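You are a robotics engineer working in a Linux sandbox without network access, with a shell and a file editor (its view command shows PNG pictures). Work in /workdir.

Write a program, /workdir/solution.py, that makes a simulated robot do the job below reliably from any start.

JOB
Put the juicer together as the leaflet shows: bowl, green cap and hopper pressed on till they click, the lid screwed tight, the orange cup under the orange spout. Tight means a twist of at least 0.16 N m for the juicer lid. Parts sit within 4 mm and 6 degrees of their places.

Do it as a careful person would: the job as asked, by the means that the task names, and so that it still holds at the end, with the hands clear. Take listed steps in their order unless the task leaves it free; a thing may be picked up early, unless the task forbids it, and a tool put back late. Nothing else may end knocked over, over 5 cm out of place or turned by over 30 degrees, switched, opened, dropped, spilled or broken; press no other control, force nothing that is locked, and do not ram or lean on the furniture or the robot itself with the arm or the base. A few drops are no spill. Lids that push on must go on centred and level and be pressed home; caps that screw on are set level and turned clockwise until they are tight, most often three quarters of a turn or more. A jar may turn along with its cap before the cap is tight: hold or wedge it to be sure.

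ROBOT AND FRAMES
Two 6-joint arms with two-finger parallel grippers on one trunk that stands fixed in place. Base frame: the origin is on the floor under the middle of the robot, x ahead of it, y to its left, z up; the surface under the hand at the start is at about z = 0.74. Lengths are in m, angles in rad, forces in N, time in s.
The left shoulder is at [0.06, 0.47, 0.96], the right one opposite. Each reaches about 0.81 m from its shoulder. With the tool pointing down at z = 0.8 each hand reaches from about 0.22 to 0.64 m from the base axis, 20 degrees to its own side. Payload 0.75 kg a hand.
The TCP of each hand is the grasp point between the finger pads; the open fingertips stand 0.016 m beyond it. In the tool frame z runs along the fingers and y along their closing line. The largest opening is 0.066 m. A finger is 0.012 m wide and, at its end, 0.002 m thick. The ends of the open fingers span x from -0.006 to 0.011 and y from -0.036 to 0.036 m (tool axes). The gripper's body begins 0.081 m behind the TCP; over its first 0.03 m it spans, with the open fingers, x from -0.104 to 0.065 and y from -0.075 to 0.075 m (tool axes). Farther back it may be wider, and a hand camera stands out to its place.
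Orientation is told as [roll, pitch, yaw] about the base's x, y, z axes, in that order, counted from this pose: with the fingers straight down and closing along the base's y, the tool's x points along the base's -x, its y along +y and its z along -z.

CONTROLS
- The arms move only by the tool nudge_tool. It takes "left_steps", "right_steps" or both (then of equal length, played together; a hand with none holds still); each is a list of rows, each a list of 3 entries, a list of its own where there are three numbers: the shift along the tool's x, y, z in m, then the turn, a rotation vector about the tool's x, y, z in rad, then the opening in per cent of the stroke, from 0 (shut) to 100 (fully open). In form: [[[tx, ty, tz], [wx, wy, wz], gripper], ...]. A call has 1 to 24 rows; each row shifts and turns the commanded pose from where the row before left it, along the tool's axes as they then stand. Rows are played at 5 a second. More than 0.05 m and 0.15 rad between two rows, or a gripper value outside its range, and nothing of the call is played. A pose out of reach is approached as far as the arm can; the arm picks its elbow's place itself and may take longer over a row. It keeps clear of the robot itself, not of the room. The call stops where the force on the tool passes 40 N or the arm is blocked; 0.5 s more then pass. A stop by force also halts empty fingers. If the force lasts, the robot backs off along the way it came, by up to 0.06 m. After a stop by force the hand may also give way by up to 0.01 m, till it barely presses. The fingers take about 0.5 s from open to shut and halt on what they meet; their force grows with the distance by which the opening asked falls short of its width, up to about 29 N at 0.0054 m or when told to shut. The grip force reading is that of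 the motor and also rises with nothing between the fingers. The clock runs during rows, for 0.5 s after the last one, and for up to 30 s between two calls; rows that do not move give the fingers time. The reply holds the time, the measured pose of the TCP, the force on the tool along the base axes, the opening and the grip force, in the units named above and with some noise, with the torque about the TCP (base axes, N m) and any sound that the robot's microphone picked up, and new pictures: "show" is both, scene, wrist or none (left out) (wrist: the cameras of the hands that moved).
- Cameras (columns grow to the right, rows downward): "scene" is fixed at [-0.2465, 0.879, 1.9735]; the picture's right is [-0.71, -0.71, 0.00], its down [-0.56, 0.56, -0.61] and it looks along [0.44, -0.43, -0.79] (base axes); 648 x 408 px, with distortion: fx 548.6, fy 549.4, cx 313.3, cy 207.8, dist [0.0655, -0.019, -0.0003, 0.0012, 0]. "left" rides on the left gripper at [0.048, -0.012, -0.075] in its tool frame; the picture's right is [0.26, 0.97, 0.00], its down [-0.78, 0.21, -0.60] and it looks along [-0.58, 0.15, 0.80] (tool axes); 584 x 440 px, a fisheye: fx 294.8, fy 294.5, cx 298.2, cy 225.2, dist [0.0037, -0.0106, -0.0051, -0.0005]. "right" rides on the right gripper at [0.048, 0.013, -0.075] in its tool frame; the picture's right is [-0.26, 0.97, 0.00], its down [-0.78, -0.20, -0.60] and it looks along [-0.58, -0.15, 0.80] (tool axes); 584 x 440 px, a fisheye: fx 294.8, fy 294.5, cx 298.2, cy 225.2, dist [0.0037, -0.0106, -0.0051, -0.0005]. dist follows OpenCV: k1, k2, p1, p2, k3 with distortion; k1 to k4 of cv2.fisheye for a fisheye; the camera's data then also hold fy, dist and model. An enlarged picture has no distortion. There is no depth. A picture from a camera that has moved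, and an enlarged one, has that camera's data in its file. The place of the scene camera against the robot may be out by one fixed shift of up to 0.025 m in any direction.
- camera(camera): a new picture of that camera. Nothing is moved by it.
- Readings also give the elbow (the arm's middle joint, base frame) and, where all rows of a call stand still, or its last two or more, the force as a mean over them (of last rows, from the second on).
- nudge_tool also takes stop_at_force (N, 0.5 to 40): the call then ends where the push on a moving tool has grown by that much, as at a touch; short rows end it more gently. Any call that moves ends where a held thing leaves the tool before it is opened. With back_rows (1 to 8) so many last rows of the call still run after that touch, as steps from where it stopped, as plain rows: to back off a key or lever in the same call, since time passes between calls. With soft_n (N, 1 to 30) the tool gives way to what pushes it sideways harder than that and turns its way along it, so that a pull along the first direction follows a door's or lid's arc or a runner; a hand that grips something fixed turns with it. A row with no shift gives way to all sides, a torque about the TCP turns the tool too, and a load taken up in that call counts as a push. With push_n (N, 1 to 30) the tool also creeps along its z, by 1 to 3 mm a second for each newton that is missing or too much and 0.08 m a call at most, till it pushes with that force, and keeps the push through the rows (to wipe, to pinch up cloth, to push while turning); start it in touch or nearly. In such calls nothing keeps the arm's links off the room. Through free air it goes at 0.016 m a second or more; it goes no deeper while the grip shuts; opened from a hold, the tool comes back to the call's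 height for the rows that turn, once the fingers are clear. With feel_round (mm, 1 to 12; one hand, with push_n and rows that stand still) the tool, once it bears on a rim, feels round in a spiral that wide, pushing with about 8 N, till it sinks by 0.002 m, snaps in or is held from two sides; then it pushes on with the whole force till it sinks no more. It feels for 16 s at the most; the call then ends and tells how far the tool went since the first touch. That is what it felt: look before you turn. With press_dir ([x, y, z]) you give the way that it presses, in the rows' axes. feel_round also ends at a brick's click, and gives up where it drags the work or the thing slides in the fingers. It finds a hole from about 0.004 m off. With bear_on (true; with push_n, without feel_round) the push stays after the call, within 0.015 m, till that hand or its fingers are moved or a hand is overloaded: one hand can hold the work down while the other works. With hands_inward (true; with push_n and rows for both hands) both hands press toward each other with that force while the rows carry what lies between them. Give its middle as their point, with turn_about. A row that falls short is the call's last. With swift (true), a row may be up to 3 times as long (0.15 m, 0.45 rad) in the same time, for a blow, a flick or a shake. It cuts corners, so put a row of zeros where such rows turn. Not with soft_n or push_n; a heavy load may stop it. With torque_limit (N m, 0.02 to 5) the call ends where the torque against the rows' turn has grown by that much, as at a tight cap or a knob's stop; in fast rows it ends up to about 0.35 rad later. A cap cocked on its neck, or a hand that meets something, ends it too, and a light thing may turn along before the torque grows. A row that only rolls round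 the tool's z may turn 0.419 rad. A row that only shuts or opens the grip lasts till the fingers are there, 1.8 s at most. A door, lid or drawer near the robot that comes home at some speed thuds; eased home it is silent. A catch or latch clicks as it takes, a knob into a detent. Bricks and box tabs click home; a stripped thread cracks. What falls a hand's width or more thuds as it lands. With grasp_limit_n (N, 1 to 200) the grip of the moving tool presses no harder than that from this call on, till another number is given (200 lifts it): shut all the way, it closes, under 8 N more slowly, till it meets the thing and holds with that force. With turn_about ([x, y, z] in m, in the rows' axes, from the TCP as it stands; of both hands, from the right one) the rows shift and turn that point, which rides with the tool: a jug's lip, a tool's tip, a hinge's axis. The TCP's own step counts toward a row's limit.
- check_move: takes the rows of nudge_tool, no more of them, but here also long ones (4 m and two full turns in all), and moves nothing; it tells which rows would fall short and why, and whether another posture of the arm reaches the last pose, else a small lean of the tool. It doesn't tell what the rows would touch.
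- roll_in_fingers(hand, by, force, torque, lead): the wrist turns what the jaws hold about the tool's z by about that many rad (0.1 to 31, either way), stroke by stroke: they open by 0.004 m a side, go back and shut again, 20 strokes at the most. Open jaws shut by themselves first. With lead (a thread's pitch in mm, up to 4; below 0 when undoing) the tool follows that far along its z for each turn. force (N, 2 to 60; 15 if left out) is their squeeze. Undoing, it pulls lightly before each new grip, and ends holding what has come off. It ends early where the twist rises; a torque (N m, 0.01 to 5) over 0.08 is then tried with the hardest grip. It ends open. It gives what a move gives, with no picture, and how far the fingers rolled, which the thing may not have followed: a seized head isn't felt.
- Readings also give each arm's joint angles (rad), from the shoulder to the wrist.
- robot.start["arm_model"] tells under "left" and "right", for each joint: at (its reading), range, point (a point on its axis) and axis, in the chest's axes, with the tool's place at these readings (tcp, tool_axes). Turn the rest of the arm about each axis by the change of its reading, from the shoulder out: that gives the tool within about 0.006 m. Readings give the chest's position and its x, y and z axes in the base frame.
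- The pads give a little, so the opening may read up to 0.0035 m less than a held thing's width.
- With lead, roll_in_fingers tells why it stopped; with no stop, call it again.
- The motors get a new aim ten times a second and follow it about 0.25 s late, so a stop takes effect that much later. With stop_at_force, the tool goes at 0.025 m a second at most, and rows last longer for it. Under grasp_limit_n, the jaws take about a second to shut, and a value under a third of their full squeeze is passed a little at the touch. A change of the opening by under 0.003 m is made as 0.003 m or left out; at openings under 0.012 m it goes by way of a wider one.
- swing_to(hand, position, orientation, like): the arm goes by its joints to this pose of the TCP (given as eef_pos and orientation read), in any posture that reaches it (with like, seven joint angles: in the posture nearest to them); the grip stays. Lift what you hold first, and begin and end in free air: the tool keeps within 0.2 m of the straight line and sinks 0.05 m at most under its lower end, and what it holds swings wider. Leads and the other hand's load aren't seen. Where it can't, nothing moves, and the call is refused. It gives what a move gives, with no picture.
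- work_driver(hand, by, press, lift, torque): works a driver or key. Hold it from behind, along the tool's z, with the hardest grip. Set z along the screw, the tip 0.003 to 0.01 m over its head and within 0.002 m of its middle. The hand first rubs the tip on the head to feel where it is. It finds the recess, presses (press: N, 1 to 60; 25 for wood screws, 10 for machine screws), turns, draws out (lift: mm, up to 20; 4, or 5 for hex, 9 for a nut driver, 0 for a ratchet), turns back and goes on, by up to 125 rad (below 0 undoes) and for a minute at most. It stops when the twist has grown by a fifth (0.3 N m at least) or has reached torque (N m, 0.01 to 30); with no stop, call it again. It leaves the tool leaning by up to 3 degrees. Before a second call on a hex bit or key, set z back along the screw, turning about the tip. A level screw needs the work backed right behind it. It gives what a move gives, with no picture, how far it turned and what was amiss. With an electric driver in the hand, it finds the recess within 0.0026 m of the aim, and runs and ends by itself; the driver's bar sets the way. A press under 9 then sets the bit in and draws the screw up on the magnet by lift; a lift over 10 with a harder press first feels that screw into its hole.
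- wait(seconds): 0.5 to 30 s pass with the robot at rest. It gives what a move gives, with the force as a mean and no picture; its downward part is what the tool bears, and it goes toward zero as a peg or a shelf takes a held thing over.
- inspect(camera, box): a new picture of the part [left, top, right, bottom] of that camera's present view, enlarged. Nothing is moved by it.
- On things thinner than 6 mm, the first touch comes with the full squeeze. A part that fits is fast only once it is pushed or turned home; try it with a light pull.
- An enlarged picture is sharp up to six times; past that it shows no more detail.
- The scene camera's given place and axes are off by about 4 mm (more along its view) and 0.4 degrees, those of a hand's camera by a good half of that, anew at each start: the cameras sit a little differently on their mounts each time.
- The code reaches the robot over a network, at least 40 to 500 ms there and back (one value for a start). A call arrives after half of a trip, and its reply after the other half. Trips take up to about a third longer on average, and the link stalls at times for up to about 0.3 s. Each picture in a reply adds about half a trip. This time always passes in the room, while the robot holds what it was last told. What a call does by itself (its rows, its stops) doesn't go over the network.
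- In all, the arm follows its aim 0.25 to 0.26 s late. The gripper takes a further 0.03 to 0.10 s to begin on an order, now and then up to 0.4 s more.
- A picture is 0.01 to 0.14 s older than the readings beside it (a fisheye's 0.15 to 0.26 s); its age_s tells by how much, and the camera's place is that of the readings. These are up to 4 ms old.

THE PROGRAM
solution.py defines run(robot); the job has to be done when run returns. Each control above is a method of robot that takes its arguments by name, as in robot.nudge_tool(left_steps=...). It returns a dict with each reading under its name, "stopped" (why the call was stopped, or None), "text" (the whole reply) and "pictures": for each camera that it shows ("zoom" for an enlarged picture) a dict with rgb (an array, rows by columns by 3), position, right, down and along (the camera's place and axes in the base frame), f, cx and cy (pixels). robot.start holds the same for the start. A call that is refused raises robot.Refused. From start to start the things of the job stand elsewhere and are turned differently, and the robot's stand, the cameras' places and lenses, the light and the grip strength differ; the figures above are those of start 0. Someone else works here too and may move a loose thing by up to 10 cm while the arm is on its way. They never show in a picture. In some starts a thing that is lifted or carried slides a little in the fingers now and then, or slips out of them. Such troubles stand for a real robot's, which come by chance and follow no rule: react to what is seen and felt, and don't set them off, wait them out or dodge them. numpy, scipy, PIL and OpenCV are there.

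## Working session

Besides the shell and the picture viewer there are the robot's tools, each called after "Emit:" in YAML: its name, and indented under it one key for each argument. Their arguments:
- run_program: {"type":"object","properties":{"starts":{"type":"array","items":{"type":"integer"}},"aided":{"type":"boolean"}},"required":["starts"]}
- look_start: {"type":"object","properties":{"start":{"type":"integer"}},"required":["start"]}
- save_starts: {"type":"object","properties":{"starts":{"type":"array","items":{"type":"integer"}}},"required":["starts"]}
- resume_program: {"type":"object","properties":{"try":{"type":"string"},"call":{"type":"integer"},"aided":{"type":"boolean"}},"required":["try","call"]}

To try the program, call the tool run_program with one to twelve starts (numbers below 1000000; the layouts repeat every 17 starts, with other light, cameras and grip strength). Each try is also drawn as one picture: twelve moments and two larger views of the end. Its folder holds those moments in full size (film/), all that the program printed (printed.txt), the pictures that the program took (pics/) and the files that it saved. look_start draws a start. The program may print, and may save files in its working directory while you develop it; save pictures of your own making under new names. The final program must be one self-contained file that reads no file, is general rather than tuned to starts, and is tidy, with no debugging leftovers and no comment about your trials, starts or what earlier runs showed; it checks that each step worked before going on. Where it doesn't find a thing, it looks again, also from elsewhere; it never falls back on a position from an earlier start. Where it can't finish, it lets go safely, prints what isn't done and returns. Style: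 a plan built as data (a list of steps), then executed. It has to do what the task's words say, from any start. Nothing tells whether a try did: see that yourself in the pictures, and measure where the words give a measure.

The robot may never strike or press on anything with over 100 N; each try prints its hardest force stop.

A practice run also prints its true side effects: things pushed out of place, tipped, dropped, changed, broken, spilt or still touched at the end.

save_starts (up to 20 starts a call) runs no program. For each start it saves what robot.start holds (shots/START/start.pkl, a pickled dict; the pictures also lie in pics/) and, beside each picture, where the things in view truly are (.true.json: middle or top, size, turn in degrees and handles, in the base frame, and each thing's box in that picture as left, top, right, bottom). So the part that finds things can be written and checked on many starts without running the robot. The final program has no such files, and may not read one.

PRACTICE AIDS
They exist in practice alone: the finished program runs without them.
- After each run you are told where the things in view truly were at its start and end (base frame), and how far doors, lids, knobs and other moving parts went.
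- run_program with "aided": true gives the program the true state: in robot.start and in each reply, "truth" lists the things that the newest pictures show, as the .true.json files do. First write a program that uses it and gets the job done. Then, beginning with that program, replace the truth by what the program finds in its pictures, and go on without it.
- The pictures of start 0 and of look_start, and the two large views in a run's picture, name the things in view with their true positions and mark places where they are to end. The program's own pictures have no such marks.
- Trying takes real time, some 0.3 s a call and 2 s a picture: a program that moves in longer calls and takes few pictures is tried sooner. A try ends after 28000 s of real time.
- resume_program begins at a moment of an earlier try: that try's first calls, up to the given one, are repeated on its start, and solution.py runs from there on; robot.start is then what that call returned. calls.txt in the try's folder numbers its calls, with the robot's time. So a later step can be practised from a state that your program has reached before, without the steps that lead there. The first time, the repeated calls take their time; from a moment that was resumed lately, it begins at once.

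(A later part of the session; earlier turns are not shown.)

View /workdir/runs/076_start206/film.png

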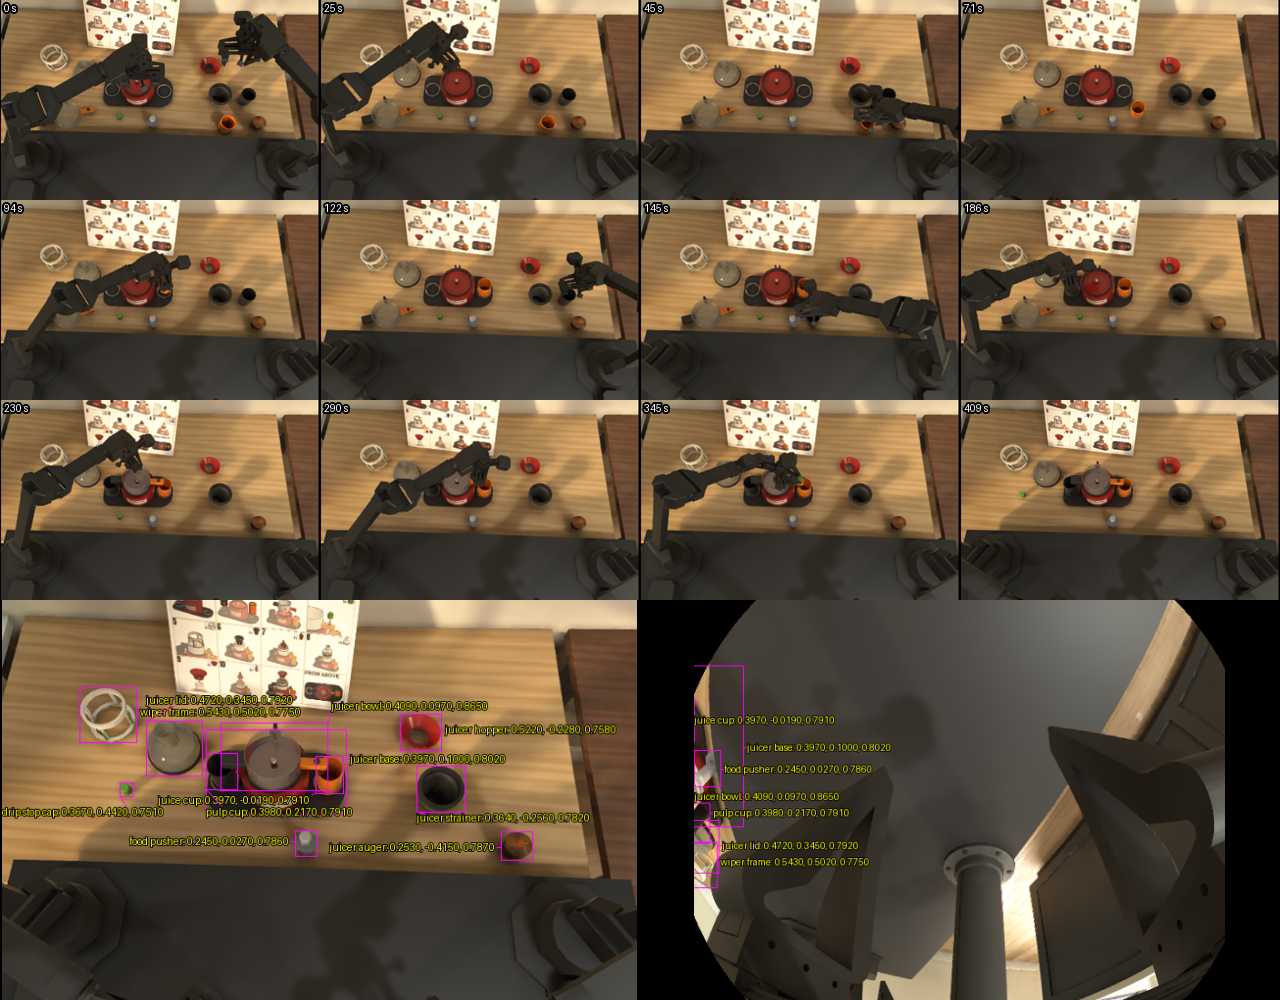

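```bash
cd /workdir/dev; cat plan.py
```

```text
from bench import *


# --------------------------------------------------------------------- grasps

Grip = namedtuple("Grip", "offset height lean width opening force short", defaults=[0])
Move = namedtuple("Move", "cost arm grip grasp target")
NO_MOVE = Move(np.inf, None, None, None, None)
TILTS = np.radians([0, 12, -12, 24, -24, 36, -36, 48, -48])
SIDE_TILTS = np.radians([side * tilt for tilt in range(24, 181, 12) for side in (1, -1)])
TIP = np.array([0.0037, 0, 0.0155])
DETOUR, EASY = 1.5, 6
ROOMY = 0.018
FALLEN = 0.45

# Where the TCP goes on each part (mm from its axis and over its foot), how its wall leans there (rad),
# how thick it is, how far the fingers open for it (mm), how hard they may squeeze (N),
# and how far short of its seat they have to let it slide in by itself, for lack of room (mm).
GRIPS = {
    "juice cup": Grip(0, 71, 0, 57, 66, 200),
    "pulp cup": Grip(0, 71, 0, 57, 66, 200),
    "bowl": Grip(56.5, 52, 0, 3, 22, 200),
    "cap": Grip(0, 21, 0, 22, 40, 9),
    "wiper": Grip(47.2, 67, 0, 5.8, 20, 200, 9),
    "strainer": Grip(44.5, 80, 0.21, 9, 25, 200, 9),
    "auger": Grip(0, 91, 0, 20, 36, 200),
    "lid": Grip(0, 86, 0, 46, 66, 200),
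    "hopper": Grip(42.9, 33, 0.709, 2.3, 16, 200),
    "pusher": Grip(0, 84, 0, 25, 42, 200),
}

# Grips lower down, for parts that have fallen over.
SPARE_GRIPS = {
    "juice cup": Grip(0, 44, 0, 54, 66, 200),
    "pulp cup": Grip(0, 44, 0, 54, 66, 200),
    "wiper": Grip(49, 13, 0, 9.3, 26, 200),
    "strainer": Grip(0, 26, 0, 55, 66, 200),
    "auger": Grip(0, 52, 0, 55, 66, 200),
    "lid": Grip(60.7, 15, 0, 3.5, 18, 200),
    "hopper": Grip(0, 17, 0, 54, 66, 200),
    "pusher": Grip(0, 40, 0, 35, 52, 200),
}

# Where the fingertips may press a part home (x, y, z on it) and their opening (mm).
PRESSES = {
    "bowl": [(0, 0, 6, 30), (-69, 0, 32.2, 0), (0, 69, 43.2, 0), (69, 0, 26.5, 0)],
    "cap": [(0, 0, 22, 8)],
    "hopper": [(0, 0, 15, 42)],
}


def cost_of(move):
    return move.cost


def grasp_of(grip, side, tilt):
    """A tool pose in the part's frame; the pads' middle stays at the same place for every tilt."""
    T = frame(np.array([0, side * grip.offset, grip.height]) * MM, (-side * grip.lean, 0, 0)) @ DOWN
    return T @ frame(PAD * UP, (0, tilt, 0)) @ frame(-PAD)


def withdrawn(tool, height):
    """The tool, drawn back along its fingers until their tips are at that height."""
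    return backed(tool, (height - apply(tool, (0, 0, 0.016))[2]) / max(-tool[2, 2], 0.5))


def pick_poses(name, source, grasp):
    """The grasp, the near and far places to look from, the lift, and the middle of the approach.

    The fingers come to a fallen part lengthwise, and to a standing one as steeply as their pads allow."""
    top, tool = apply(source, SKINS[name])[:, 2].max(), source @ grasp
    near = withdrawn(tool, top + 0.014)
    if slope_of(source) < FALLEN:
        steepest = tool[:3, [0, 2]] @ tool[2, [0, 2]]
        near = frame(steepest / steepest[2] * (near[2, 3] - tool[2, 3])) @ tool
    return [tool, near, raised(near, max(0.03, TABLE_Z + 0.1 - top)), raised(tool, 0.04), (tool + near) / 2]


def place_poses(tool, entry):
    """The seat, the place to look from, and the retreat."""
    return [tool, raised(tool, entry + 0.03), withdrawn(tool, apply(tool, (0, 0, 0.016))[2] + 0.04)]


def best_way(arm, ways, things, opening, touched, limit):
    """The cheapest of the ways (lists of tool poses) that the arm can go freely for less than limit: its cost and number."""
    body, strains = hand_skin(opening), []
    for way in ways:
        strain = 2 * (1 + way[0][2, 2]) if way[0][2, 2] < -0.15 else np.inf
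        reached = strain < limit and arm.linkage.strain(arm.solve(way[0])) < limit
        strains.append(strain + max(arm.linkage.strain(arm.solve(T)) for T in way) if reached else np.inf)
    best = (np.inf, 0)
    for k in np.argsort(strains):
        cost, rooms = strains[k], np.full(2, ROOMY)
        for T in ways[k]:
            if cost < limit:
                q = arm.solve(T)
                rooms = np.minimum(rooms, [arm.clearance(q, group, body) for group in (things, TABLE)])
                cost = strains[k] + (1 - rooms / ROOMY) ** 2 @ (5, 2) if rooms.min() > 0.002 else np.inf
        if cost < limit and gap(apply(ways[k][0], body), touched) > 0.001:
            best, limit = (cost, k), cost
    return best


def plan_place(bench, arm, name, grip, grasp, targets, entry, limit):
    """The best way to put a part, held in that grasp, at one of the poses targets; a round one is turned at will."""
    targets = [target @ turn(a) for target in targets for a in (TURNS if name in ROUND else [0])]
    ways = [place_poses(raised(T, grip.short * MM) @ grasp, entry) for T in targets]
    cost, k = best_way(arm, ways, bench.obstacles(name), grip.opening * MM, [], limit)
    return Move(cost, arm, grip, grasp, targets[k])


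def choices(name, source, target, upright):
    """The grips and tilts that may take a part from one pose to another, each after its cost; the cheapest first."""
    slopes = np.array([slope_of(source), slope_of(target)])
    if slopes[0] < FALLEN:
        grips, tilts = [GRIPS[name]], TILTS[:1] if upright else TILTS
    else:
        grips, tilts = [table[name] for table in (GRIPS, SPARE_GRIPS) if name in table], SIDE_TILTS
    return sorted((1.5 * ((abs(tilt) - slopes) ** 2).sum() + k, grip, tilt) for k, grip in enumerate(grips) for tilt in tilts)


def plan_move(bench, arm, name, source, targets, entry=0.02, upright=False, limit=np.inf):
    """The best way for one arm to take a part to one of the poses targets, from the pose source or else from its hold."""
    if not targets or (source is None and upright and arm.hold[2, 2] > -0.99):
        return NO_MOVE
    if source is None:
        return plan_place(bench, arm, name, arm.manner, inv(arm.hold), targets, entry, limit)
    things, best = bench.obstacles(name), NO_MOVE
    for cost, grip, tilt in choices(name, source, targets[0], upright):
        for side in (1, -1) if grip.offset else (1,):
            for turns in [TURNS] if name in ROUND else TURNS[:, None]:
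                if cost < limit:
                    grasps = [turn(a) @ grasp_of(grip, side, tilt) for a in turns]
                    take, k = best_way(arm, [pick_poses(name, source, grasp) for grasp in grasps], things,
                                       grip.opening * MM, [(SHAPES[name], source)], limit - cost)
                    if take < np.inf:
                        move = plan_place(bench, arm, name, grip, grasps[k], targets, entry, limit - cost - take)
                        best = min(best, move._replace(cost=cost + take + move.cost), key=cost_of)
                        limit = min(limit, best.cost)
    return best


def free_spots(bench, name, arm, count=4):
    """The best empty places among the parts that the arm and the left arm reach with ease, each as a list of poses."""
    grid = table_grid((0.26, -0.2), (0.62, 0.8), 0.02)
    grid = grid[(grid[:, :2] @ bench.area[:, :2].T + bench.area[:, 2]).max(1) < 0]
    others = np.vstack([bench.points(other, pose) for other, pose in bench.poses.items() if other != name])
    room = np.minimum(cKDTree(others[:, :2]).query(grid[:, :2])[0], grid[:, 0] - PLATFORM_X)
    room -= np.linalg.norm(SKINS[name][:, :2], axis=1).max()
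    reach = np.array([np.linalg.norm(grid[:, :2] - a.linkage.shoulder[:2], axis=1) for a in (arm, bench.left)])
    cost = 3 * np.maximum(1 - room / 0.07, 0) ** 2 + (np.maximum(np.abs(reach - 0.41) - 0.09, 0) ** 2).sum(0) / 0.06 ** 2
    spots = []
    for k in np.argsort(cost):
        if len(spots) < count and room[k] > 0.02 and all(np.linalg.norm(grid[k] - spot) > 0.039 for spot in spots):
            spots.append(grid[k])
    return [[frame(spot, (0, 0, a)) for a in (TURNS[:1] if name in ROUND else TURNS)] for spot in spots]


def sides_at(name, spot, tilt):
    return [spot @ turn(a) @ on_side(name, np.radians(tilt)) for a in TURNS[::3]]


def plan_delivery(bench, step, source, arms):
    """A move to the seat, or else one to a place on the table from which the seat is easier to reach."""
    def to_seat(source, limit):
        return plan_move(bench, bench.left, step.part, source, [bench.poses["base"] @ step.seat], step.entry,
                         step.fastening == "screw", limit)
    best, direct = to_seat(source, np.inf) if bench.left in arms else NO_MOVE, True
    for rank, spots in enumerate(zip_longest(*[free_spots(bench, step.part, arm, 20) for arm in arms])):
        if best.cost < EASY + rank / 2 and rank >= 4:
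            break
        for arm, spot in zip(arms, spots):
            first = plan_move(bench, arm, step.part, source, spot, limit=best.cost - DETOUR)
            if first.cost < np.inf:
                cost = first.cost + DETOUR + to_seat(first.target, best.cost - DETOUR - first.cost).cost
                if cost < best.cost:
                    best, direct = first._replace(cost=cost), False
    return best, direct


def plan_righting(bench, name, source, arms):
    """A move that stands a fallen part up, or else lays it down, or leans it till it will tip, so that that gets easier."""
    spots = {arm: sum(free_spots(bench, name, arm), []) for arm in arms}
    best = min((plan_move(bench, arm, name, source, spots[arm]) for arm in arms), key=cost_of)
    for tilt in (LYING[name], 100, TOPPLED[name]):
        for arm, spot in [(arm, spot) for arm in arms for spot in spots[arm]]:
            sides = sides_at(name, spot, tilt)
            if best.cost == np.inf and plan_move(bench, arm, name, source, sides).cost < np.inf:
                costs = [plan_move(bench, arm, name, side, [spot], limit=12).cost for side in sides_at(name, spot, LYING[name])]
                best = plan_move(bench, arm, name, source, [side for side, cost in zip(sides, costs) if cost <= min(costs) + 1])
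    return best


def plan_route(bench, step, holder):
    """The next move for a step's part, and whether it ends at the seat."""
    name = step.part
    source, arms = (None, [holder]) if holder else (bench.poses[name], [bench.right, bench.left])
    askew = slope_of(holder.hold @ DOWN) > 0.9 or holder.manner != GRIPS[name] if holder else slope_of(source) > FALLEN
    move, direct = (NO_MOVE, False) if askew else plan_delivery(bench, step, source, arms)
    if move.cost == np.inf and (askew or holder) and name in LYING:
        move, direct = plan_righting(bench, name, source, arms), False
    if move.cost == np.inf:
        if not holder:
            bench.lose(name)
        raise Trouble("no arm can bring the %s to its place" % name)
    return move, direct


def press_poses(tool, top):
    """Just over the touch, a little farther off, and clear of a part whose top is at that height."""
    near = raised(tool, 0.007)
    return [near, backed(near, 0.012), withdrawn(near, max(top + 0.015, tool[2, 3] + 0.015))]


def plan_press(bench, name):
    """The spot at which the fingertips best press on a fitted part, and the tool's pose there on the base."""
    base, pose = bench.poses["base"], bench.poses["base"] @ bench.fitted[name]
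    others = placed([(SHAPES[part], seat) for part, seat in bench.fitted.items() if part != name], base)
    top = apply(pose, SKINS[name])[:, 2].max()
    best = (np.inf, None, None)
    for spot in PRESSES[name]:
        x, y, z, opening = np.multiply(spot, MM)
        for tilt in TILTS:
            cost = 4 * tilt ** 2 + 100 * np.hypot(x, y) + 3 * bench.pressed_in_vain.count(spot)
            if cost < best[0]:
                touch = DOWN @ frame(w=(0, tilt, 0)) @ frame(-TIP + (0.004 * np.sign(tilt), 0, 0))
                tools = [pose @ frame((x, y, z), (0, 0, a)) @ touch for a in TURNS]
                more, k = best_way(bench.left, [press_poses(tool, top) for tool in tools],
                                   others + bench.obstacles("base"), opening, [(SHAPES[name], pose)], best[0] - cost)
                best = min(best, (cost + more, spot, inv(base) @ tools[k]), key=lambda item: item[0])
    if best[0] == np.inf:
        raise Trouble("the %s can't be pressed" % name)
    return best[1:]
```

```bash
cd /workdir/dev; cat job.py
```

```text
from plan import *


# -------------------------------------------------------------------- the job

Step = namedtuple("Step", "part seat entry fastening")


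def step_of(part, x, z, entry, fastening=None):
    return Step(part, frame((x * MM, 0, z * MM)), entry * MM, fastening)


# The leaflet's steps: each part's seat on the base, and how far over the seat it is free of the rest (mm).
PLAN = [
    step_of("juice cup", 118.1, 12, 7),
    step_of("pulp cup", -118.1, 12, 7),
    step_of("bowl", 0, 95.2, 30, "click"),
    step_of("cap", 92, 123, 9, "click"),
    step_of("wiper", 0, 100.3, 55),
    step_of("strainer", 0, 100.3, 25),
    step_of("auger", 0, 104, 22),
    step_of("lid", 0, 145.2, 10, "screw"),
    step_of("hopper", 0, 238.2, 12, "click"),
    step_of("pusher", 0, 208.2, 45),
]

# How far from its seat a part may rest before it is fastened: sideways and upward (m), and by its tilt (rad).
RESTS = {None: (0.005, 0.004, 0.09), "click": (0.003, 0.005, 0.09), "screw": (0.003, 0.007, 0.09)}
CREEP = 0.00245
EMPTY = 0.0008
TWIST = 0.3
WRIST_END = 2.8


# Taking up and setting down.

def holds(arm):
    """Finds how the load lies in the fingers, and tells whether it is both felt and seen there."""
    return abs(arm.width - arm.manner.width * MM) < 0.0045 and arm.check_hold()


def need_hold(arm):
    if not holds(arm):
        raise Trouble("the %s does not lie in the fingers as it should" % arm.load)


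def approach(bench, arm, name, grasp):
    """Aims from close by and goes the last stretch slowly; friction or a touch may stop that, and then it aims again."""
    def poses():
        return pick_poses(name, bench.poses[name], grasp)
    arm.settle(poses()[1], 0.002)
    for force in (13, 20, 27):
        bench.sight(arm, name)
        arm.settle(poses()[1], 0.001)
        with suppress(Trouble):
            return arm.line(poses()[0], stop_at_force=force)
        arm.settle(poses()[1], 0.002)
    raise Trouble("something is in the way of the fingers")


def pick(bench, move, name):
    """Takes up a part, unless it turns out to stand so far off that the move has to be planned anew."""
    arm, grip, planned = move.arm, move.grip, bench.poses[name]
    bench.park(bench.other(arm))
    arm.opening = grip.opening * MM
    bench.travel(arm, arm.solve(pick_poses(name, planned, move.grasp)[2]))
    if not arm.calibrated:
        arm.calibrate()
    bench.sight(arm, name, 0.011, 0.06)
    bench.review(planned[:3, 3], name)
    if np.abs(bench.poses[name] - planned)[:3, 3].max() > 0.02:
        return
    approach(bench, arm, name, move.grasp)
    arm.grip(0, grasp_limit_n=grip.force)
    arm.load, arm.hold, arm.manner = name, inv(arm.pose) @ bench.poses.pop(name), grip
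    bench.last_seen.pop(name, None)
    arm.line(raised(arm.pose, 0.04), 0.01)
    need_hold(arm)


def lower(arm, tool, touch=True, **options):
    """Lets the load down toward the hand's pose tool and, if it is to touch, a little farther."""
    height = arm.pose[2, 3] - tool[2, 3]
    while True:
        stopped = arm.push(6, int(np.clip(max(height, 0) / CREEP + 5 * touch, 1, 24)), **options)
        before, height = height, arm.pose[2, 3] - tool[2, 3]
        if stopped or height < 0.003 or before - height < (0.03 if options else 0.004):
            return


def let_go(arm):
    """Opens the fingers and draws them back."""
    arm.grip(arm.manner.opening * MM)
    arm.load = None
    arm.line(place_poses(arm.pose, 0)[2], 0.012)


def set_down(bench, arm, target):
    name = arm.load
    bench.travel(arm, arm.solve(raised(target @ inv(arm.hold), 0.04)))
    need_hold(arm)
    bench.review(target[:3, 3])
    arm.settle(raised(target @ inv(arm.hold), 0.018), 0.003)
    lower(arm, raised(target @ inv(arm.hold), -0.01))
    bench.poses[name] = frame((arm.pose @ arm.hold - target)[:3, 3] * (1, 1, 0)) @ target
    let_go(arm)
    if slope_of(target) > FALLEN:
        bench.drop(name, target)


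def put_aside(bench, arm):
    """Lets the load down on a free place just as it hangs, which may be from the very fingertips."""
    name, stance = arm.load, frame(-arm.pose[:3, 3]) @ arm.pose
    if arm.pose[2, 3] > TABLE_Z + 0.14:
        hang = np.linalg.norm(apply(arm.hold, SKINS[name]), axis=1).max()
        ways = [[raised(spot[0], hang + 0.02) @ turn(a) @ stance] for spot in free_spots(bench, name, arm) for a in TURNS]
        cost, k = best_way(arm, ways, bench.obstacles(), arm.width, [], np.inf)
        arm.hold = inv(arm.pose) @ raised(arm.pose @ arm.hold, -0.03)
        if cost < np.inf:
            with suppress(Trouble):
                bench.travel(arm, arm.solve(ways[k][0]))
    lower(arm, raised(arm.pose, TABLE_Z + 0.03 - arm.pose[2, 3]))
    let_go(arm)
    bench.drop(name, arm.pose)


# Putting on.

def over(bench, seat, height):
    """The left hand's pose that has its load so high over a seat."""
    return raised(bench.poses["base"] @ seat @ inv(bench.left.hold), height)


def misfit(bench, seat, pose):
    """How far a pose is from a seat: sideways and upward (m), and by its tilt (rad)."""
    error = inv(bench.poses["base"] @ seat) @ pose
    return np.linalg.norm(error[:2, 3]), error[2, 3], slope_of(error)


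def rests_in(bench, step, seat, pose):
    return np.less(misfit(bench, seat, pose), RESTS[step.fastening]).all()


def offer(bench, step, seat):
    """Brings the load to just over its seat."""
    arm, clear = bench.left, max(bench.top() + 0.025 - seat[2, 3], step.entry + 0.04)
    bench.travel(arm, bench.vantage(arm, over(bench, seat, clear)))
    need_hold(arm)
    bench.sight(arm, "base", 0.006, 0.04)
    arm.settle(over(bench, seat, clear), 0.003)
    arm.line(over(bench, seat, step.entry + 0.028))
    need_hold(arm)
    if bench.sees_juicer(arm, arm.pose):
        bench.sight(arm, "base")
    arm.descend(over(bench, seat, step.entry + 0.003))


def insert(bench, step, seat):
    """Lets the load into its seat; if it catches, aims anew where it is seen to be off, or else feels for the way in."""
    arm, short, options = bench.left, bench.left.manner.short * MM, {}
    for _ in range(5):
        lower(arm, over(bench, seat, short), not short, **options)
        arm.listen()
        need_hold(arm)
        aside, height, _ = misfit(bench, seat, arm.pose @ arm.hold)
        if rests_in(bench, step, raised(seat, short), arm.pose @ arm.hold):
            if short and height < short - 0.002:
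                arm.line(raised(arm.pose, short - height))
            return
        options = dict(feel_round=4) if aside < 0.002 and not options else {}
        if not options:
            arm.line(over(bench, seat, height + 0.02), 0.01)
            need_hold(arm)
            arm.descend(over(bench, seat, height + 0.003))
    raise Trouble("the %s doesn't go into its seat" % step.part)


def regrip(arm):
    """Turns the open hand back and takes the lid again, centred and gently so as not to pry the bowl loose."""
    held = arm.hold
    arm.grip(STROKE)
    lid = arm.pose @ held
    arm.play(arm.straight(arm.pose, lid @ turn(2.75) @ inv(held), 0.02)
             + arm.straight(lid @ turn(2.75) @ inv(held), lid @ turn(5.5) @ inv(held), 0.02), 0.03)
    arm.hold = inv(arm.pose) @ lid
    arm.check_hold()
    arm.settle(frame((arm.pose @ arm.hold)[:3, 3] - (arm.pose @ held)[:3, 3]) @ arm.pose)
    arm.grip(0, grasp_limit_n=5)
    arm.grip(0, grasp_limit_n=200)
    arm.hold = held


def screw(arm):
    """Turns the lid clockwise, pressing lightly, until the twist stops it twice running; backs out if it is cocked."""
    axis = apply(arm.hold, (0, 0, arm.manner.height * MM - PAD[2])).tolist()
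    turned, stops = 0, 0
    while stops < 2 and turned < 16:
        before, angle = arm.angles[5], 0.04 if stops else 0.1
        rows = min(int((WRIST_END + 0.1 - before) / angle), 8 if stops else 16)
        if rows < 3:
            regrip(arm)
            continue
        stopped = arm.nudge([arm.row(turn(angle))] * rows, push_n=6, torque_limit=TWIST, turn_about=axis)
        arm.take_up_strain()
        turned += arm.angles[5] - before
        stops = stops + 1 if stopped and "torque" in stopped else 0
    if turned < 1.5:
        arm.nudge([arm.row(turn(-0.1))] * (int(turned / 0.1) + 2), push_n=2, turn_about=axis)
    if not 1.5 <= turned < 16:
        raise Trouble("the lid's thread did not take")


def bear_down(arm, forces, floor):
    """Presses harder and harder until there is a click or the hand has sunk to the height floor.

    The soft arm gives way as if it swung about a point just over its shoulder. A push along that arc does not shove sideways."""
    x, y, z = arm.linkage.shoulder + UP * 0.09 - arm.pose[:3, 3]
    snaps, slant = arm.link.snaps, np.arctan2(z, np.hypot(x, y))
    arm.push(8, 8)
    for force in forces:
        if arm.link.snaps == snaps and arm.pose[2, 3] > floor:
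            arm.push(force, 4, slant)


def install(bench, step, target):
    """Puts the load in its seat, screws it on or presses it home as far as the grip allows, and lets go."""
    arm = bench.left
    if step.fastening == "screw":
        target = target @ turn(arm.solve(target @ inv(arm.hold))[5] + WRIST_END - 0.1)
    seat = inv(bench.poses["base"]) @ target
    offer(bench, step, seat)
    snaps = bench.link.snaps
    insert(bench, step, seat)
    if step.fastening == "screw":
        screw(arm)
    elif step.fastening == "click" and not arm.manner.offset and bench.link.snaps == snaps:
        arm.grip(0, grasp_limit_n=200)
        bear_down(arm, (12, 16, 20, 24, 28), arm.pose[2, 3] - 0.005)
    if step.fastening == "click" and bench.link.snaps > snaps:
        bench.clicked.add(step.part)
    bench.fitted[step.part] = seat
    let_go(arm)
    if step.fastening != "screw" and step.part not in bench.clicked:
        examine(bench, step)


def perches(bench, step):
    """The poses in which a part might lie across the top of the juicer."""
    poses = []
    for tilt, centre in [(0.5, np.zeros(3))] + [(tilt, middle_of(step.part)) for tilt in (0.6, 0.95, 1.35)]:
        for a in TURNS[::2]:
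            pose = frame(UP * (bench.top() + 0.07), (tilt * np.cos(a), tilt * np.sin(a), 0)) @ frame(-centre)
            while gap(apply(pose, SKINS[step.part]), bench.group("base")) > 0.002 and pose[2, 3] > 0:
                pose = raised(pose, -0.003)
            poses.append(bench.poses["base"] @ pose)
    return poses


def look_on_juicer(bench, step, seat, lying=False):
    """Where a part is seen: in its seat, caught over it or, if asked, lying across the top; None if it isn't."""
    arm, name = bench.left, step.part
    view, eye = bench.sight(arm, "base", 0.002, 0.02), inv(arm.camera)
    blockers = arm.blockers() + placed([thing for thing in bench.things() if thing[0] is not SHAPES[name]], eye)
    best = None
    for height, tilt in [(0, 0.02)] + [(height, 0.06) for height in np.arange(0, step.entry + 0.005, 0.012)]:
        prior = eye @ raised(bench.poses["base"] @ seat, height)
        found = fit(view, [(SHAPES[name], np.eye(4))], prior, doubt(prior, tilt / 15, tilt), blockers)
        if best is None or found.score > best.score + 0.05:
            best = found
        if best.score > CLEAR:
            break
    if lying and best.score <= CLEAR:
        poses = perches(bench, step)
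        view = arm.look(np.vstack([apply(pose, SKINS[name]) for pose in poses]))
        for prior in eye @ poses:
            found = fit(view, [(SHAPES[name], np.eye(4))], prior, doubt(prior @ frame(middle_of(name)), 0.007, 0.15), blockers)
            if found.score > max(best.score + 0.05, 0.52):
                best = found
    return arm.camera @ best.pose if best.score >= FAIR else None


def examine(bench, step):
    """Looks whether a part that has been let go sits in its place; if not, it counts as loose again."""
    pose = look_on_juicer(bench, step, bench.fitted[step.part])
    if pose is None or not rests_in(bench, step, bench.fitted[step.part], pose):
        del bench.fitted[step.part]
        if pose is None:
            raise bench.drop(step.part, bench.poses["base"] @ step.seat)
        bench.poses[step.part] = pose
        raise Trouble("the %s sits badly" % step.part)


# Pressing home.

def unlatched(bench):
    """How many of the parts that have been put on still have to click, or have to click again."""
    return len(set(bench.fitted) & set(PRESSES) - bench.unheard) - bench.link.snaps + bench.link.pops


def press(bench, name):
    """Presses a part home with the fingertips; tells whether it clicked."""
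    arm, snaps = bench.left, bench.link.snaps
    spot, relative = plan_press(bench, name)

    def poses():
        base = bench.poses["base"]
        return press_poses(base @ relative, apply(base @ bench.fitted[name], SKINS[name])[:, 2].max())
    arm.opening = spot[3] * MM
    bench.travel(arm, arm.solve(poses()[2]))
    bench.sight(arm, "base", 0.002, 0.02)
    arm.settle(poses()[1], 0.001)
    arm.descend(poses()[0])
    bear_down(arm, (15, 21, 26, 30, 30), poses()[0][2, 3] - 0.015)
    if bench.link.snaps > snaps:
        bench.clicked.add(name)
    else:
        bench.pressed_in_vain.append(spot)
    arm.line(raised(arm.pose, poses()[0][2, 3] - arm.pose[2, 3]))
    arm.line(poses()[2])
    return bench.link.snaps > snaps


def latch(bench, step):
    """Presses home what was heard to come loose, most likely the bowl, and then the step's own part."""
    if len(bench.clicked) > bench.link.snaps - bench.link.pops:
        if not any(press(bench, name) for name in ("bowl", "bowl", "bowl", "hopper", "cap") if name in bench.clicked):
            raise Trouble("the part that came loose did not click again")
    elif not press(bench, step.part):
        examine(bench, step)
        if sum(spot in PRESSES[step.part] for spot in bench.pressed_in_vain) < 3:
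            raise Trouble("the %s did not click" % step.part)
        bench.unheard.add(step.part)


# Working through the plan.

def give_up_hold(bench, arm, step):
    """Notes that the load has slipped out, and looks for it on the juicer if it was over that."""
    last = arm.pose @ arm.hold
    let_go(arm)
    bench.drop(step.part, last)
    if arm is bench.left and misfit(bench, step.seat, last)[0] < 0.05:
        pose = look_on_juicer(bench, step, step.seat, lying=step.seat[0, 3] == 0)
        if pose is not None:
            bench.poses[step.part] = pose
            bench.confirm(step.part)


def recover(bench, step):
    """Sorts out what the hands still hold after a trouble."""
    for arm in [arm for arm in bench.arms if arm.load]:
        if step.part in bench.fitted:
            let_go(arm)
            continue
        arm.grip(0)
        if holds(arm):
            continue
        if arm.width > EMPTY:
            put_aside(bench, arm)
        else:
            give_up_hold(bench, arm, step)


def advance(bench, step):
    """Takes the next action that a step needs; tells whether the step is done."""
    holder = next((arm for arm in bench.arms if arm.load), None)
    if bench.missing:
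        bench.survey()
    elif not bench.anchored:
        bench.anchor()
    elif step.part not in bench.fitted:
        move, direct = plan_route(bench, step, holder)
        if not holder:
            pick(bench, move, step.part)
        elif direct:
            install(bench, step, move.target)
        else:
            set_down(bench, holder, move.target)
    elif unlatched(bench) > 0:
        latch(bench, step)
    else:
        return True
    return False


def carry_out(bench, step):
    """Works at a step until it is done, through a few troubles."""
    troubles, sorted_out = 0, 0
    for _ in range(40):
        try:
            if sorted_out < troubles:
                recover(bench, step)
                sorted_out = troubles
            if advance(bench, step):
                return
        except Trouble as trouble:
            print("%s: %s" % (step.part, trouble))
            troubles += 1
            if troubles == 10:
                break
    raise Trouble("too many troubles")


def run(robot):
    bench, todo = Bench(robot), list(PLAN)
    try:
        while todo:
            carry_out(bench, todo[0])
            todo.pop(0)
        print("The juicer is put together.")
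        for name in bench.unheard:
            print("The %s is seen in its place and has borne the hardest press, but no click was heard." % name)
    except Trouble as trouble:
        print("Not done (%s): %s" % (trouble, ", ".join(step.part for step in todo)))
    for arm in bench.arms:
        try:
            if arm.load:
                put_aside(bench, arm)
            bench.park(arm)
        except Trouble as trouble:
            print("The %s hand stays where it is: %s" % (arm.hand, trouble))
```

```bash
cd /workdir; cat mm.py | head -30; cd runs/076_start206/pics; python ../../../mm.py /tmp/m.png 207_zoom.png 208_zoom.png 210_zoom.png 216_zoom.png 218_zoom.png 219_zoom.png 223_zoom.png 224_zoom.png 240_zoom.png 241_zoom.png 245_zoom.png 247_zoom.png 259_zoom.png 262_zoom.png 275_zoom.png 277_zoom.png 288_zoom.png 290_zoom.png 292_zoom.png 308_zoom.png
```

```text
import sys, cv2, numpy as np
out=sys.argv[1]; n=int(sys.argv[2]); fs=sys.argv[3:]
W=1300//n
ims=[cv2.imread(f) for f in fs]
ims=[cv2.resize(i,None,fx=min(1,W/max(i.shape[:2])),fy=min(1,W/max(i.shape[:2])),interpolation=cv2.INTER_AREA) for i in ims]
h=max(i.shape[0] for i in ims); w=max(i.shape[1] for i in ims)
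P=[]
for i,f in zip(ims,fs):
    c=np.zeros((h,w,3),np.uint8); c[:i.shape[0],:i.shape[1]]=i
    cv2.putText(c,f.split('/')[-1][:-4],(3,14),0,0.5,(0,255,255),1); P.append(c)
while len(P)%n: P.append(P[0]*0)
cv2.imwrite(out,np.vstack([np.hstack(P[k:k+n]) for k in range(0,len(P),n)]))Traceback (most recent call last):
  File "/workdir/runs/076_start206/pics/../../../mm.py", line 2, in <module>
    out=sys.argv[1]; n=int(sys.argv[2]); fs=sys.argv[3:]
                       ~~~^^^^^^^^^^^^^
ValueError: invalid literal for int() with base 10: '207_zoom.png'
```

```bash
cd /workdir/dev; cat arm.py
```

```text
from kin import *


# ----------------------------------------------------------------------- arms

STROKE = 0.066
PAD = np.array([0.002, 0, 0.011])
FINEST = 0.00025
FINGERS = {side: finger(side) for side in (-1, 1)}
FINGER_SKINS = {side: np.vstack([skin(solids, 0.009), solids[0].corners]) for side, solids in FINGERS.items()}
HAND = [box("black", (-20, 20), (-77, 77), (-101, -75)), box("black", (-105, -20), (-25, 25), (-140, -92)),
        box("black", (20, 70), (-32, 32), (-100, -72))]
HAND_SKIN = np.vstack([np.vstack([solid.surface(0.016), solid.corners]) for solid in HAND])
WRIST = [Lathe("black", [(0, -240), (55, -240), (55, -100), (0, -100)])]
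LIMB = [Lathe("black", [(0, -45), (60, -45), (60, 350), (0, 350)])]

# How far each joint's command has to lead before the joint follows (rad), and the arm's stiffness (N/m).
FRICTION = np.array([0.002, 0.015, 0.007, 0.0022, 0.0035, 0.0026])
STIFFNESS = 2200


class Trouble(Exception):
    """A step did not go as it should."""


class Link:
    """The robot's calls; it keeps count of the catches that were heard to take and to let go."""

    def __init__(self, robot):
        self.robot, self.start = robot, robot.start
        self.snaps = self.pops = 0

    def call(self, control, **arguments):
        try:
            reply = getattr(self.robot, control)(**arguments)
        except self.robot.Refused as refusal:
            raise Trouble("%s was refused: %s" % (control, refusal))
        heard = str(reply.get("heard"))
        self.snaps += heard.count("snap")
        self.pops += heard.count("pop")
        return reply


def hand_skin(opening):
    return np.vstack([HAND_SKIN] + [points + (0, side * opening / 2, 0) for side, points in FINGER_SKINS.items()])


def between(a, b, step, swing):
    """Poses along the straight way from a (left out) to b."""
    w = rotvec(inv(a) @ b)
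    n = max(1, int(np.ceil(max(np.linalg.norm(b[:3, 3] - a[:3, 3]) / step, np.linalg.norm(w) / swing))))
    return [frame((b[:3, 3] - a[:3, 3]) * s) @ a @ frame(w=w * s) for s in np.arange(1, n + 1) / n]


def raised(T, height):
    return frame(UP * height) @ T


def backed(T, distance):
    return T @ frame((0, 0, -distance))


def enlarge(link, camera, points, least):
    """An enlarged picture of the points, which are given in the camera's frame."""
    lens = link.start["pictures"][camera]
    size = np.array(lens["rgb"].shape[1::-1])
    angle = np.arctan2(np.hypot(points[:, 0], points[:, 1]), points[:, 2])
    if lens["model"] == "fisheye":
        radius, low, high = angle, size / 2 - 215, size / 2 + 215
    else:
        slope = np.tan(np.minimum(angle, 0.9))
        radius, low, high = slope * (1 + lens["dist"][0] * slope ** 2), np.zeros(2), size
    pixels = unit(points[:, :2]) * radius[:, None] * lens["f"] + (lens["cx"], lens["cy"])
    middle, half = (pixels.max(0) + pixels.min(0)) / 2, np.maximum(np.ptp(pixels, axis=0), least) / 2
    corners = np.r_[np.clip(middle - half, low, high - least), np.clip(middle + half, low + least, high)]
    picture = link.call("inspect", camera=camera, box=corners.astype(int).tolist())["pictures"]["zoom"]
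    return View(picture, min(1, np.linalg.norm(points.mean(0)) / picture["f"] / FINEST))


class Scene:
    """The fixed camera."""

    def __init__(self, link, arms):
        self.link, self.arms = link, arms
        self.camera = camera_pose(link.start["pictures"]["scene"])
        self.slack = 0.015

    @property
    def unsure(self):
        return doubt(self.camera, (0.001, 0.001, self.slack), 0.002)

    def correct(self, pose, found):
        self.camera, self.slack = pose @ inv(found.pose), 0.003

    def look(self, points):
        return enlarge(self.link, "scene", apply(inv(self.camera), points), 70)

    def blockers(self):
        """The arms and their loads, in the camera's frame."""
        return placed([thing for arm in self.arms for thing in arm.solids(arm.angles)], inv(self.camera))


class Arm:
    """One arm: where its tool truly is, what its camera sees, and moves that allow for its soft joints."""

    def __init__(self, link, hand):
        self.link, self.hand, self.reply = link, hand, link.start
        self.linkage = Linkage(link.start, hand)
        self.mount = inv(read_pose(link.start, hand)) @ camera_pose(link.start["pictures"][hand])
        self.calibrated = False
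        self.opening = STROKE
        self.lead, self.heading = np.zeros(6), np.zeros(6)
        self.shift, self.skew = np.zeros(3), np.eye(3)
        self.fixed_at, self.residue = self.angles, doubt(frame((0, 0, 0.07)), 0.005, 0.055)
        self.load, self.hold, self.manner = None, None, None

    # Where the tool is.

    @property
    def angles(self):
        mirror = -1 if self.hand == "left" else 1
        read = np.delete(self.reply[self.hand + "_joint angles"], 2) * [mirror, 1, 1, mirror, 1, mirror]
        exact = self.linkage.angles(read_pose(self.reply, self.hand))
        return exact if np.abs(exact - read).max() < 0.02 else read

    @property
    def pose(self):
        return self.true(read_pose(self.reply, self.hand))

    @property
    def camera(self):
        return self.pose @ self.mount

    @property
    def width(self):
        return self.reply[self.hand + "_gripper_width"]

    @property
    def unsure(self):
        """The doubt about the tool's pose: what the last picture left open, and more for the way since then."""
        way = min(np.linalg.norm(self.angles - self.fixed_at), 1.3)
        return carried(self.residue, self.camera) + doubt(backed(self.pose, 0.03), 0.0015 + 0.003 * way, 0.006 + 0.018 * way)

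    def waist(self, read):
        x, y, _ = backed(read, self.linkage.hand)[:3, 3] - self.linkage.shoulder
        return turn(np.arctan2(y, x))[:3, :3]

    def true(self, read):
        """The tool's pose for a pose that is read; the error of the readings swings round with the waist."""
        R = self.waist(read)
        T = frame(R @ self.shift) @ read
        T[:3, :3] = R @ self.skew @ R.T @ T[:3, :3]
        return T

    def solve(self, T):
        """The joint readings at which the tool truly has the pose T."""
        read = T
        for _ in range(3):
            R = self.waist(read)
            read = frame(-R @ self.shift) @ T
            read[:3, :3] = R @ self.skew.T @ R.T @ T[:3, :3]
        return self.linkage.angles(read)

    def correct(self, pose, found):
        """Learns the error of the readings from the fit found for a thing that has that pose."""
        T, read = pose @ inv(self.mount @ found.pose), read_pose(self.reply, self.hand)
        R = self.waist(read)
        self.shift, self.skew = R.T @ (T[:3, 3] - read[:3, 3]), R.T @ T[:3, :3] @ read[:3, :3].T @ R
        self.fixed_at, self.residue = self.angles, 0.6 * found.cov

    # What its camera sees.

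    def look(self, points):
        return enlarge(self.link, self.hand, apply(inv(self.camera), points), 100)

    def fingers(self):
        return [(solids, frame((0, side * self.width / 2, 0))) for side, solids in FINGERS.items()]

    def cargo(self):
        """The fingers and their load, in the tool's frame."""
        return self.fingers() + ([(SHAPES[self.load], self.hold)] if self.load else [])

    def blockers(self):
        return placed(self.cargo(), inv(self.mount))

    def share_seen(self, tool, points):
        """How many of the points the camera would see past the fingers and their load, were the tool there."""
        points = apply(inv(tool @ self.mount), points)
        return np.mean((unit(points)[:, 2] > 0.72) * clearness(np.zeros(3), points, self.blockers()))

    def calibrate(self):
        """Finds the camera's true place on the hand from where it sees the empty fingertips."""
        tips = [(solids[:1], pose) for solids, pose in self.fingers()]
        view = self.look(apply(self.pose, [(x, side * (self.width / 2 + 0.014), z) for side in (-1, 1)
                                           for x, z in ((0.016, 0.02), (-0.012, -0.008))]))
        found = fit(view, tips, inv(self.mount), doubt(np.eye(4), 0.0025, 0.002))
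        if found.score > 0.4:
            self.mount, self.calibrated = inv(found.pose), True

    def check_hold(self):
        """Finds how the load lies in the fingers, where it may have slid or swung; tells whether it was seen there."""
        eye, best = inv(self.mount), Fit(None, None, 0, 0)
        holds = [frame(PAD, (0, 0.35 * k, 0)) @ frame(-PAD) @ self.hold for k in (0, 0, 1, -1, 2, -2, 3, -3, 4, -4)]
        for count, hold in enumerate(holds):
            if count < 2:
                points = np.vstack([apply(T, SKINS[self.load]) for T in (holds if count else [hold])])
                view = self.look(apply(self.pose, np.vstack([points + (x, x, 0) for x in (-0.008, 0.008)])))
            shift, tilt = ((0.005, 0.002, 0.005), (0.1, 0.15, 0.1)) if count else (0.002, 0.05)
            found = fit(view, [(SHAPES[self.load], np.eye(4))], eye @ hold, doubt(eye @ frame(PAD), shift, tilt),
                        placed(self.fingers(), eye))
            if found.score > best.score + 0.06 and found.count > 60:
                best = found
            if best.score > 0.68 - 0.05 * count:
                break
        if best.score >= HELD:
            self.hold = self.mount @ best.pose
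        return best.score >= HELD

    # How it moves.

    def body(self, opening):
        """Points on the hand and on its load, in the tool's frame."""
        return np.vstack([hand_skin(opening)] + ([apply(self.hold, SKINS[self.load])] if self.load else []))

    def solids(self, q):
        """The whole arm at the joint readings q, as things."""
        upper, fore, tool = self.linkage.links(q)
        return [(LIMB, upper), (LIMB, fore), (WRIST + HAND, tool)] + placed(self.cargo(), self.true(tool))

    def clearance(self, q, things, body):
        """The least distance from the arm at q, with the points body on its tool, to the things."""
        _, fore, tool = self.linkage.links(q)
        spine = np.vstack([np.linspace(fore[:3, 3], fore[:3, 3] + self.linkage.fore * fore[:3, 2], 7),
                           apply(tool, (0, 0, -0.15))])
        return min(gap(apply(self.true(tool), body), things), gap(spine, things, 0.09) - 0.05)

    def row(self, step=np.eye(4)):
        return [step[:3, 3].tolist(), rotvec(step).tolist(), round(100 * self.opening / STROKE, 1)]

    def nudge(self, rows, **options):
        """Plays the rows; tells why they were stopped, if they were."""
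        self.reply = self.link.call("nudge_tool", **{self.hand + "_steps": rows}, **options)
        return self.reply["stopped"]

    def run(self, rows, **options):
        """Plays any number of rows that have to be played to their end."""
        for chunk in np.array_split(np.arange(len(rows)), -(-len(rows) // 24)):
            if self.nudge([rows[k] for k in chunk], **options):
                self.lead, self.heading = np.zeros(6), np.zeros(6)
                raise Trouble("the %s arm was %s" % (self.hand, self.reply["stopped"].split(";")[0]))

    def play(self, path, step, **options):
        """Runs through a list of joint readings, each command leading by the joint's friction."""
        start = at = self.angles
        aim, heading = start + self.lead, self.heading
        last, rows = self.linkage.pose(aim), []
        for q in path:
            moves = np.abs(q - at) > 0.0009
            heading = np.where(moves, np.sign(q - at), heading)
            aim, at = np.where(moves, q + heading * FRICTION, aim), np.where(moves, q, at)
            for T in between(last, self.linkage.pose(aim), step, 0.145):
                rows.append(self.row(inv(last) @ T))
                last = T
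        rows.append(self.row())
        self.run(rows, **options)
        now = self.angles
        went = (np.abs(now - start) > 0.002) & (np.abs(aim - now) > 0.3 * FRICTION) | (np.abs(at - start) > 0.1)
        self.lead = np.where(went, heading * FRICTION, np.clip(aim - now, -2 * FRICTION, 2 * FRICTION))
        self.heading = heading

    def straight(self, a, b, step):
        return [self.solve(T) for T in between(a, b, step, 0.1)]

    def line(self, T, step=0.02, **options):
        self.play(self.straight(self.pose, T, step), 1.5 * step, **options)

    def settle(self, T, within=0.0007):
        """Moves the tool to T and corrects what friction leaves over."""
        for _ in range(4):
            self.line(T)
            if np.linalg.norm((self.pose[:3, 3] - T[:3, 3]) * (1, 1, 0.3)) < within:
                break

    def descend(self, T):
        """Comes down to T in short steps, in which the joints keep their heading and so steer truly."""
        start = self.angles
        for _ in range(int((self.pose[2, 3] - T[2, 3]) / 0.004) + 8):
            height = self.pose[2, 3] - T[2, 3]
            if height < 0.0015 or self.reply[self.hand + "_wrist_force"][2] > 15:
                break
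            self.run([self.row(inv(self.pose) @ between(self.pose, raised(T, max(height - 0.004, 0)), 0.02, 0.1)[0])])
        self.heading = np.sign(self.angles - start)
        self.lead = self.heading * FRICTION

    def sweep(self, a, b):
        """Joint readings at even steps along the straight joint move from a (left out) to b."""
        poses = [self.linkage.pose(q) for q in np.linspace(a, b, 7)]
        steps = [inv(P) @ Q for P, Q in zip(poses, poses[1:])]
        n = int(6 * max(max(np.linalg.norm(S[:3, 3]) / 0.04, np.linalg.norm(rotvec(S)) / 0.13) for S in steps)) + 1
        return list(np.linspace(a, b, n + 1)[1:])

    def above(self, q, height):
        """Joint readings on the way up from q until the tool is at that height, drawn in as far as reach demands."""
        T, path = self.linkage.pose(q), [q]
        inward = -0.01 * np.array([np.cos(q[0]), np.sin(q[0]), 0])
        while T[2, 3] < height - 0.003:
            T = raised(T, min(height - T[2, 3], 0.035))
            for _ in range(8):
                higher = self.linkage.angles(T)
                if self.linkage.strain(np.r_[higher[:5], 0]) < np.inf and np.abs(higher - path[-1]).max() < 1:
                    break
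                T = frame(inward) @ T
            else:
                break
            path.append(higher)
        return path

    def travel(self, goal, things, floor):
        """Goes to the joint readings goal: up, across with hand and load over the height floor, and down."""
        here, body = self.angles, self.body(max(self.opening, self.width))
        ends = [self.linkage.pose(q) for q in (here, goal)]
        wanted = 0.8 * min(self.clearance(q, things, body) for q in (here, goal)) - 0.001
        hang = max(T[2, 3] - apply(T, body)[:, 2].min() for T in ends)
        heights = [0] * int(np.linalg.norm(ends[0][:2, 3] - ends[1][:2, 3]) < 0.05)
        ways = []
        for height in heights + list(floor + hang + np.arange(0, 0.3, 0.04)):
            up, down = self.above(here, height), self.above(goal, height)
            path = up[1:] + self.sweep(up[-1], down[-1]) + down[-2::-1]
            ways.append((min(self.clearance(q, things, body) for q in path), path))
            if ways[-1][0] >= wanted:
                break
        room, path = max(ways, key=lambda way: way[0])
        if room < min(wanted, 0.006):
            raise Trouble("there is no free way for the %s arm" % self.hand)
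        self.play(path, 0.049)

    def push(self, force, rows, slant=0, **options):
        """Creeps down, slanting so far toward the shoulder (rad), until the tool presses down with that force."""
        way = self.pose[:3, :3].T @ self.waist(self.pose) @ (-np.sin(slant), 0, -np.cos(slant))
        stopped = self.nudge([self.row()] * rows, push_n=float(force * np.cos(slant)), press_dir=way.tolist(), **options)
        self.take_up_strain()
        return stopped

    def take_up_strain(self):
        """Notes that the command lies beyond the tool by as much as the tool presses down."""
        depth = max(self.reply[self.hand + "_wrist_force"][2] - 3, 0) / STIFFNESS
        self.lead = self.heading * FRICTION + self.solve(raised(self.pose, -depth)) - self.solve(self.pose)

    def listen(self):
        """Stands still for a late click; the reply to a picture would not tell of it."""
        self.nudge([self.row()] * 2)

    def grip(self, opening, **options):
        self.opening = opening
        self.nudge([self.row()] * 2, **options)
```

```bash
cd /workdir/runs/076_start206/pics; python ../../../mm.py /tmp/m.png 5 207_zoom.png 208_zoom.png 210_zoom.png 216_zoom.png 218_zoom.png 219_zoom.png 223_zoom.png 224_zoom.png 240_zoom.png 241_zoom.png 245_zoom.png 247_zoom.png 259_zoom.png 262_zoom.png 275_zoom.png 277_zoom.png 288_zoom.png 290_zoom.png 292_zoom.png 308_zoom.png
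```

```text
(no output)
```

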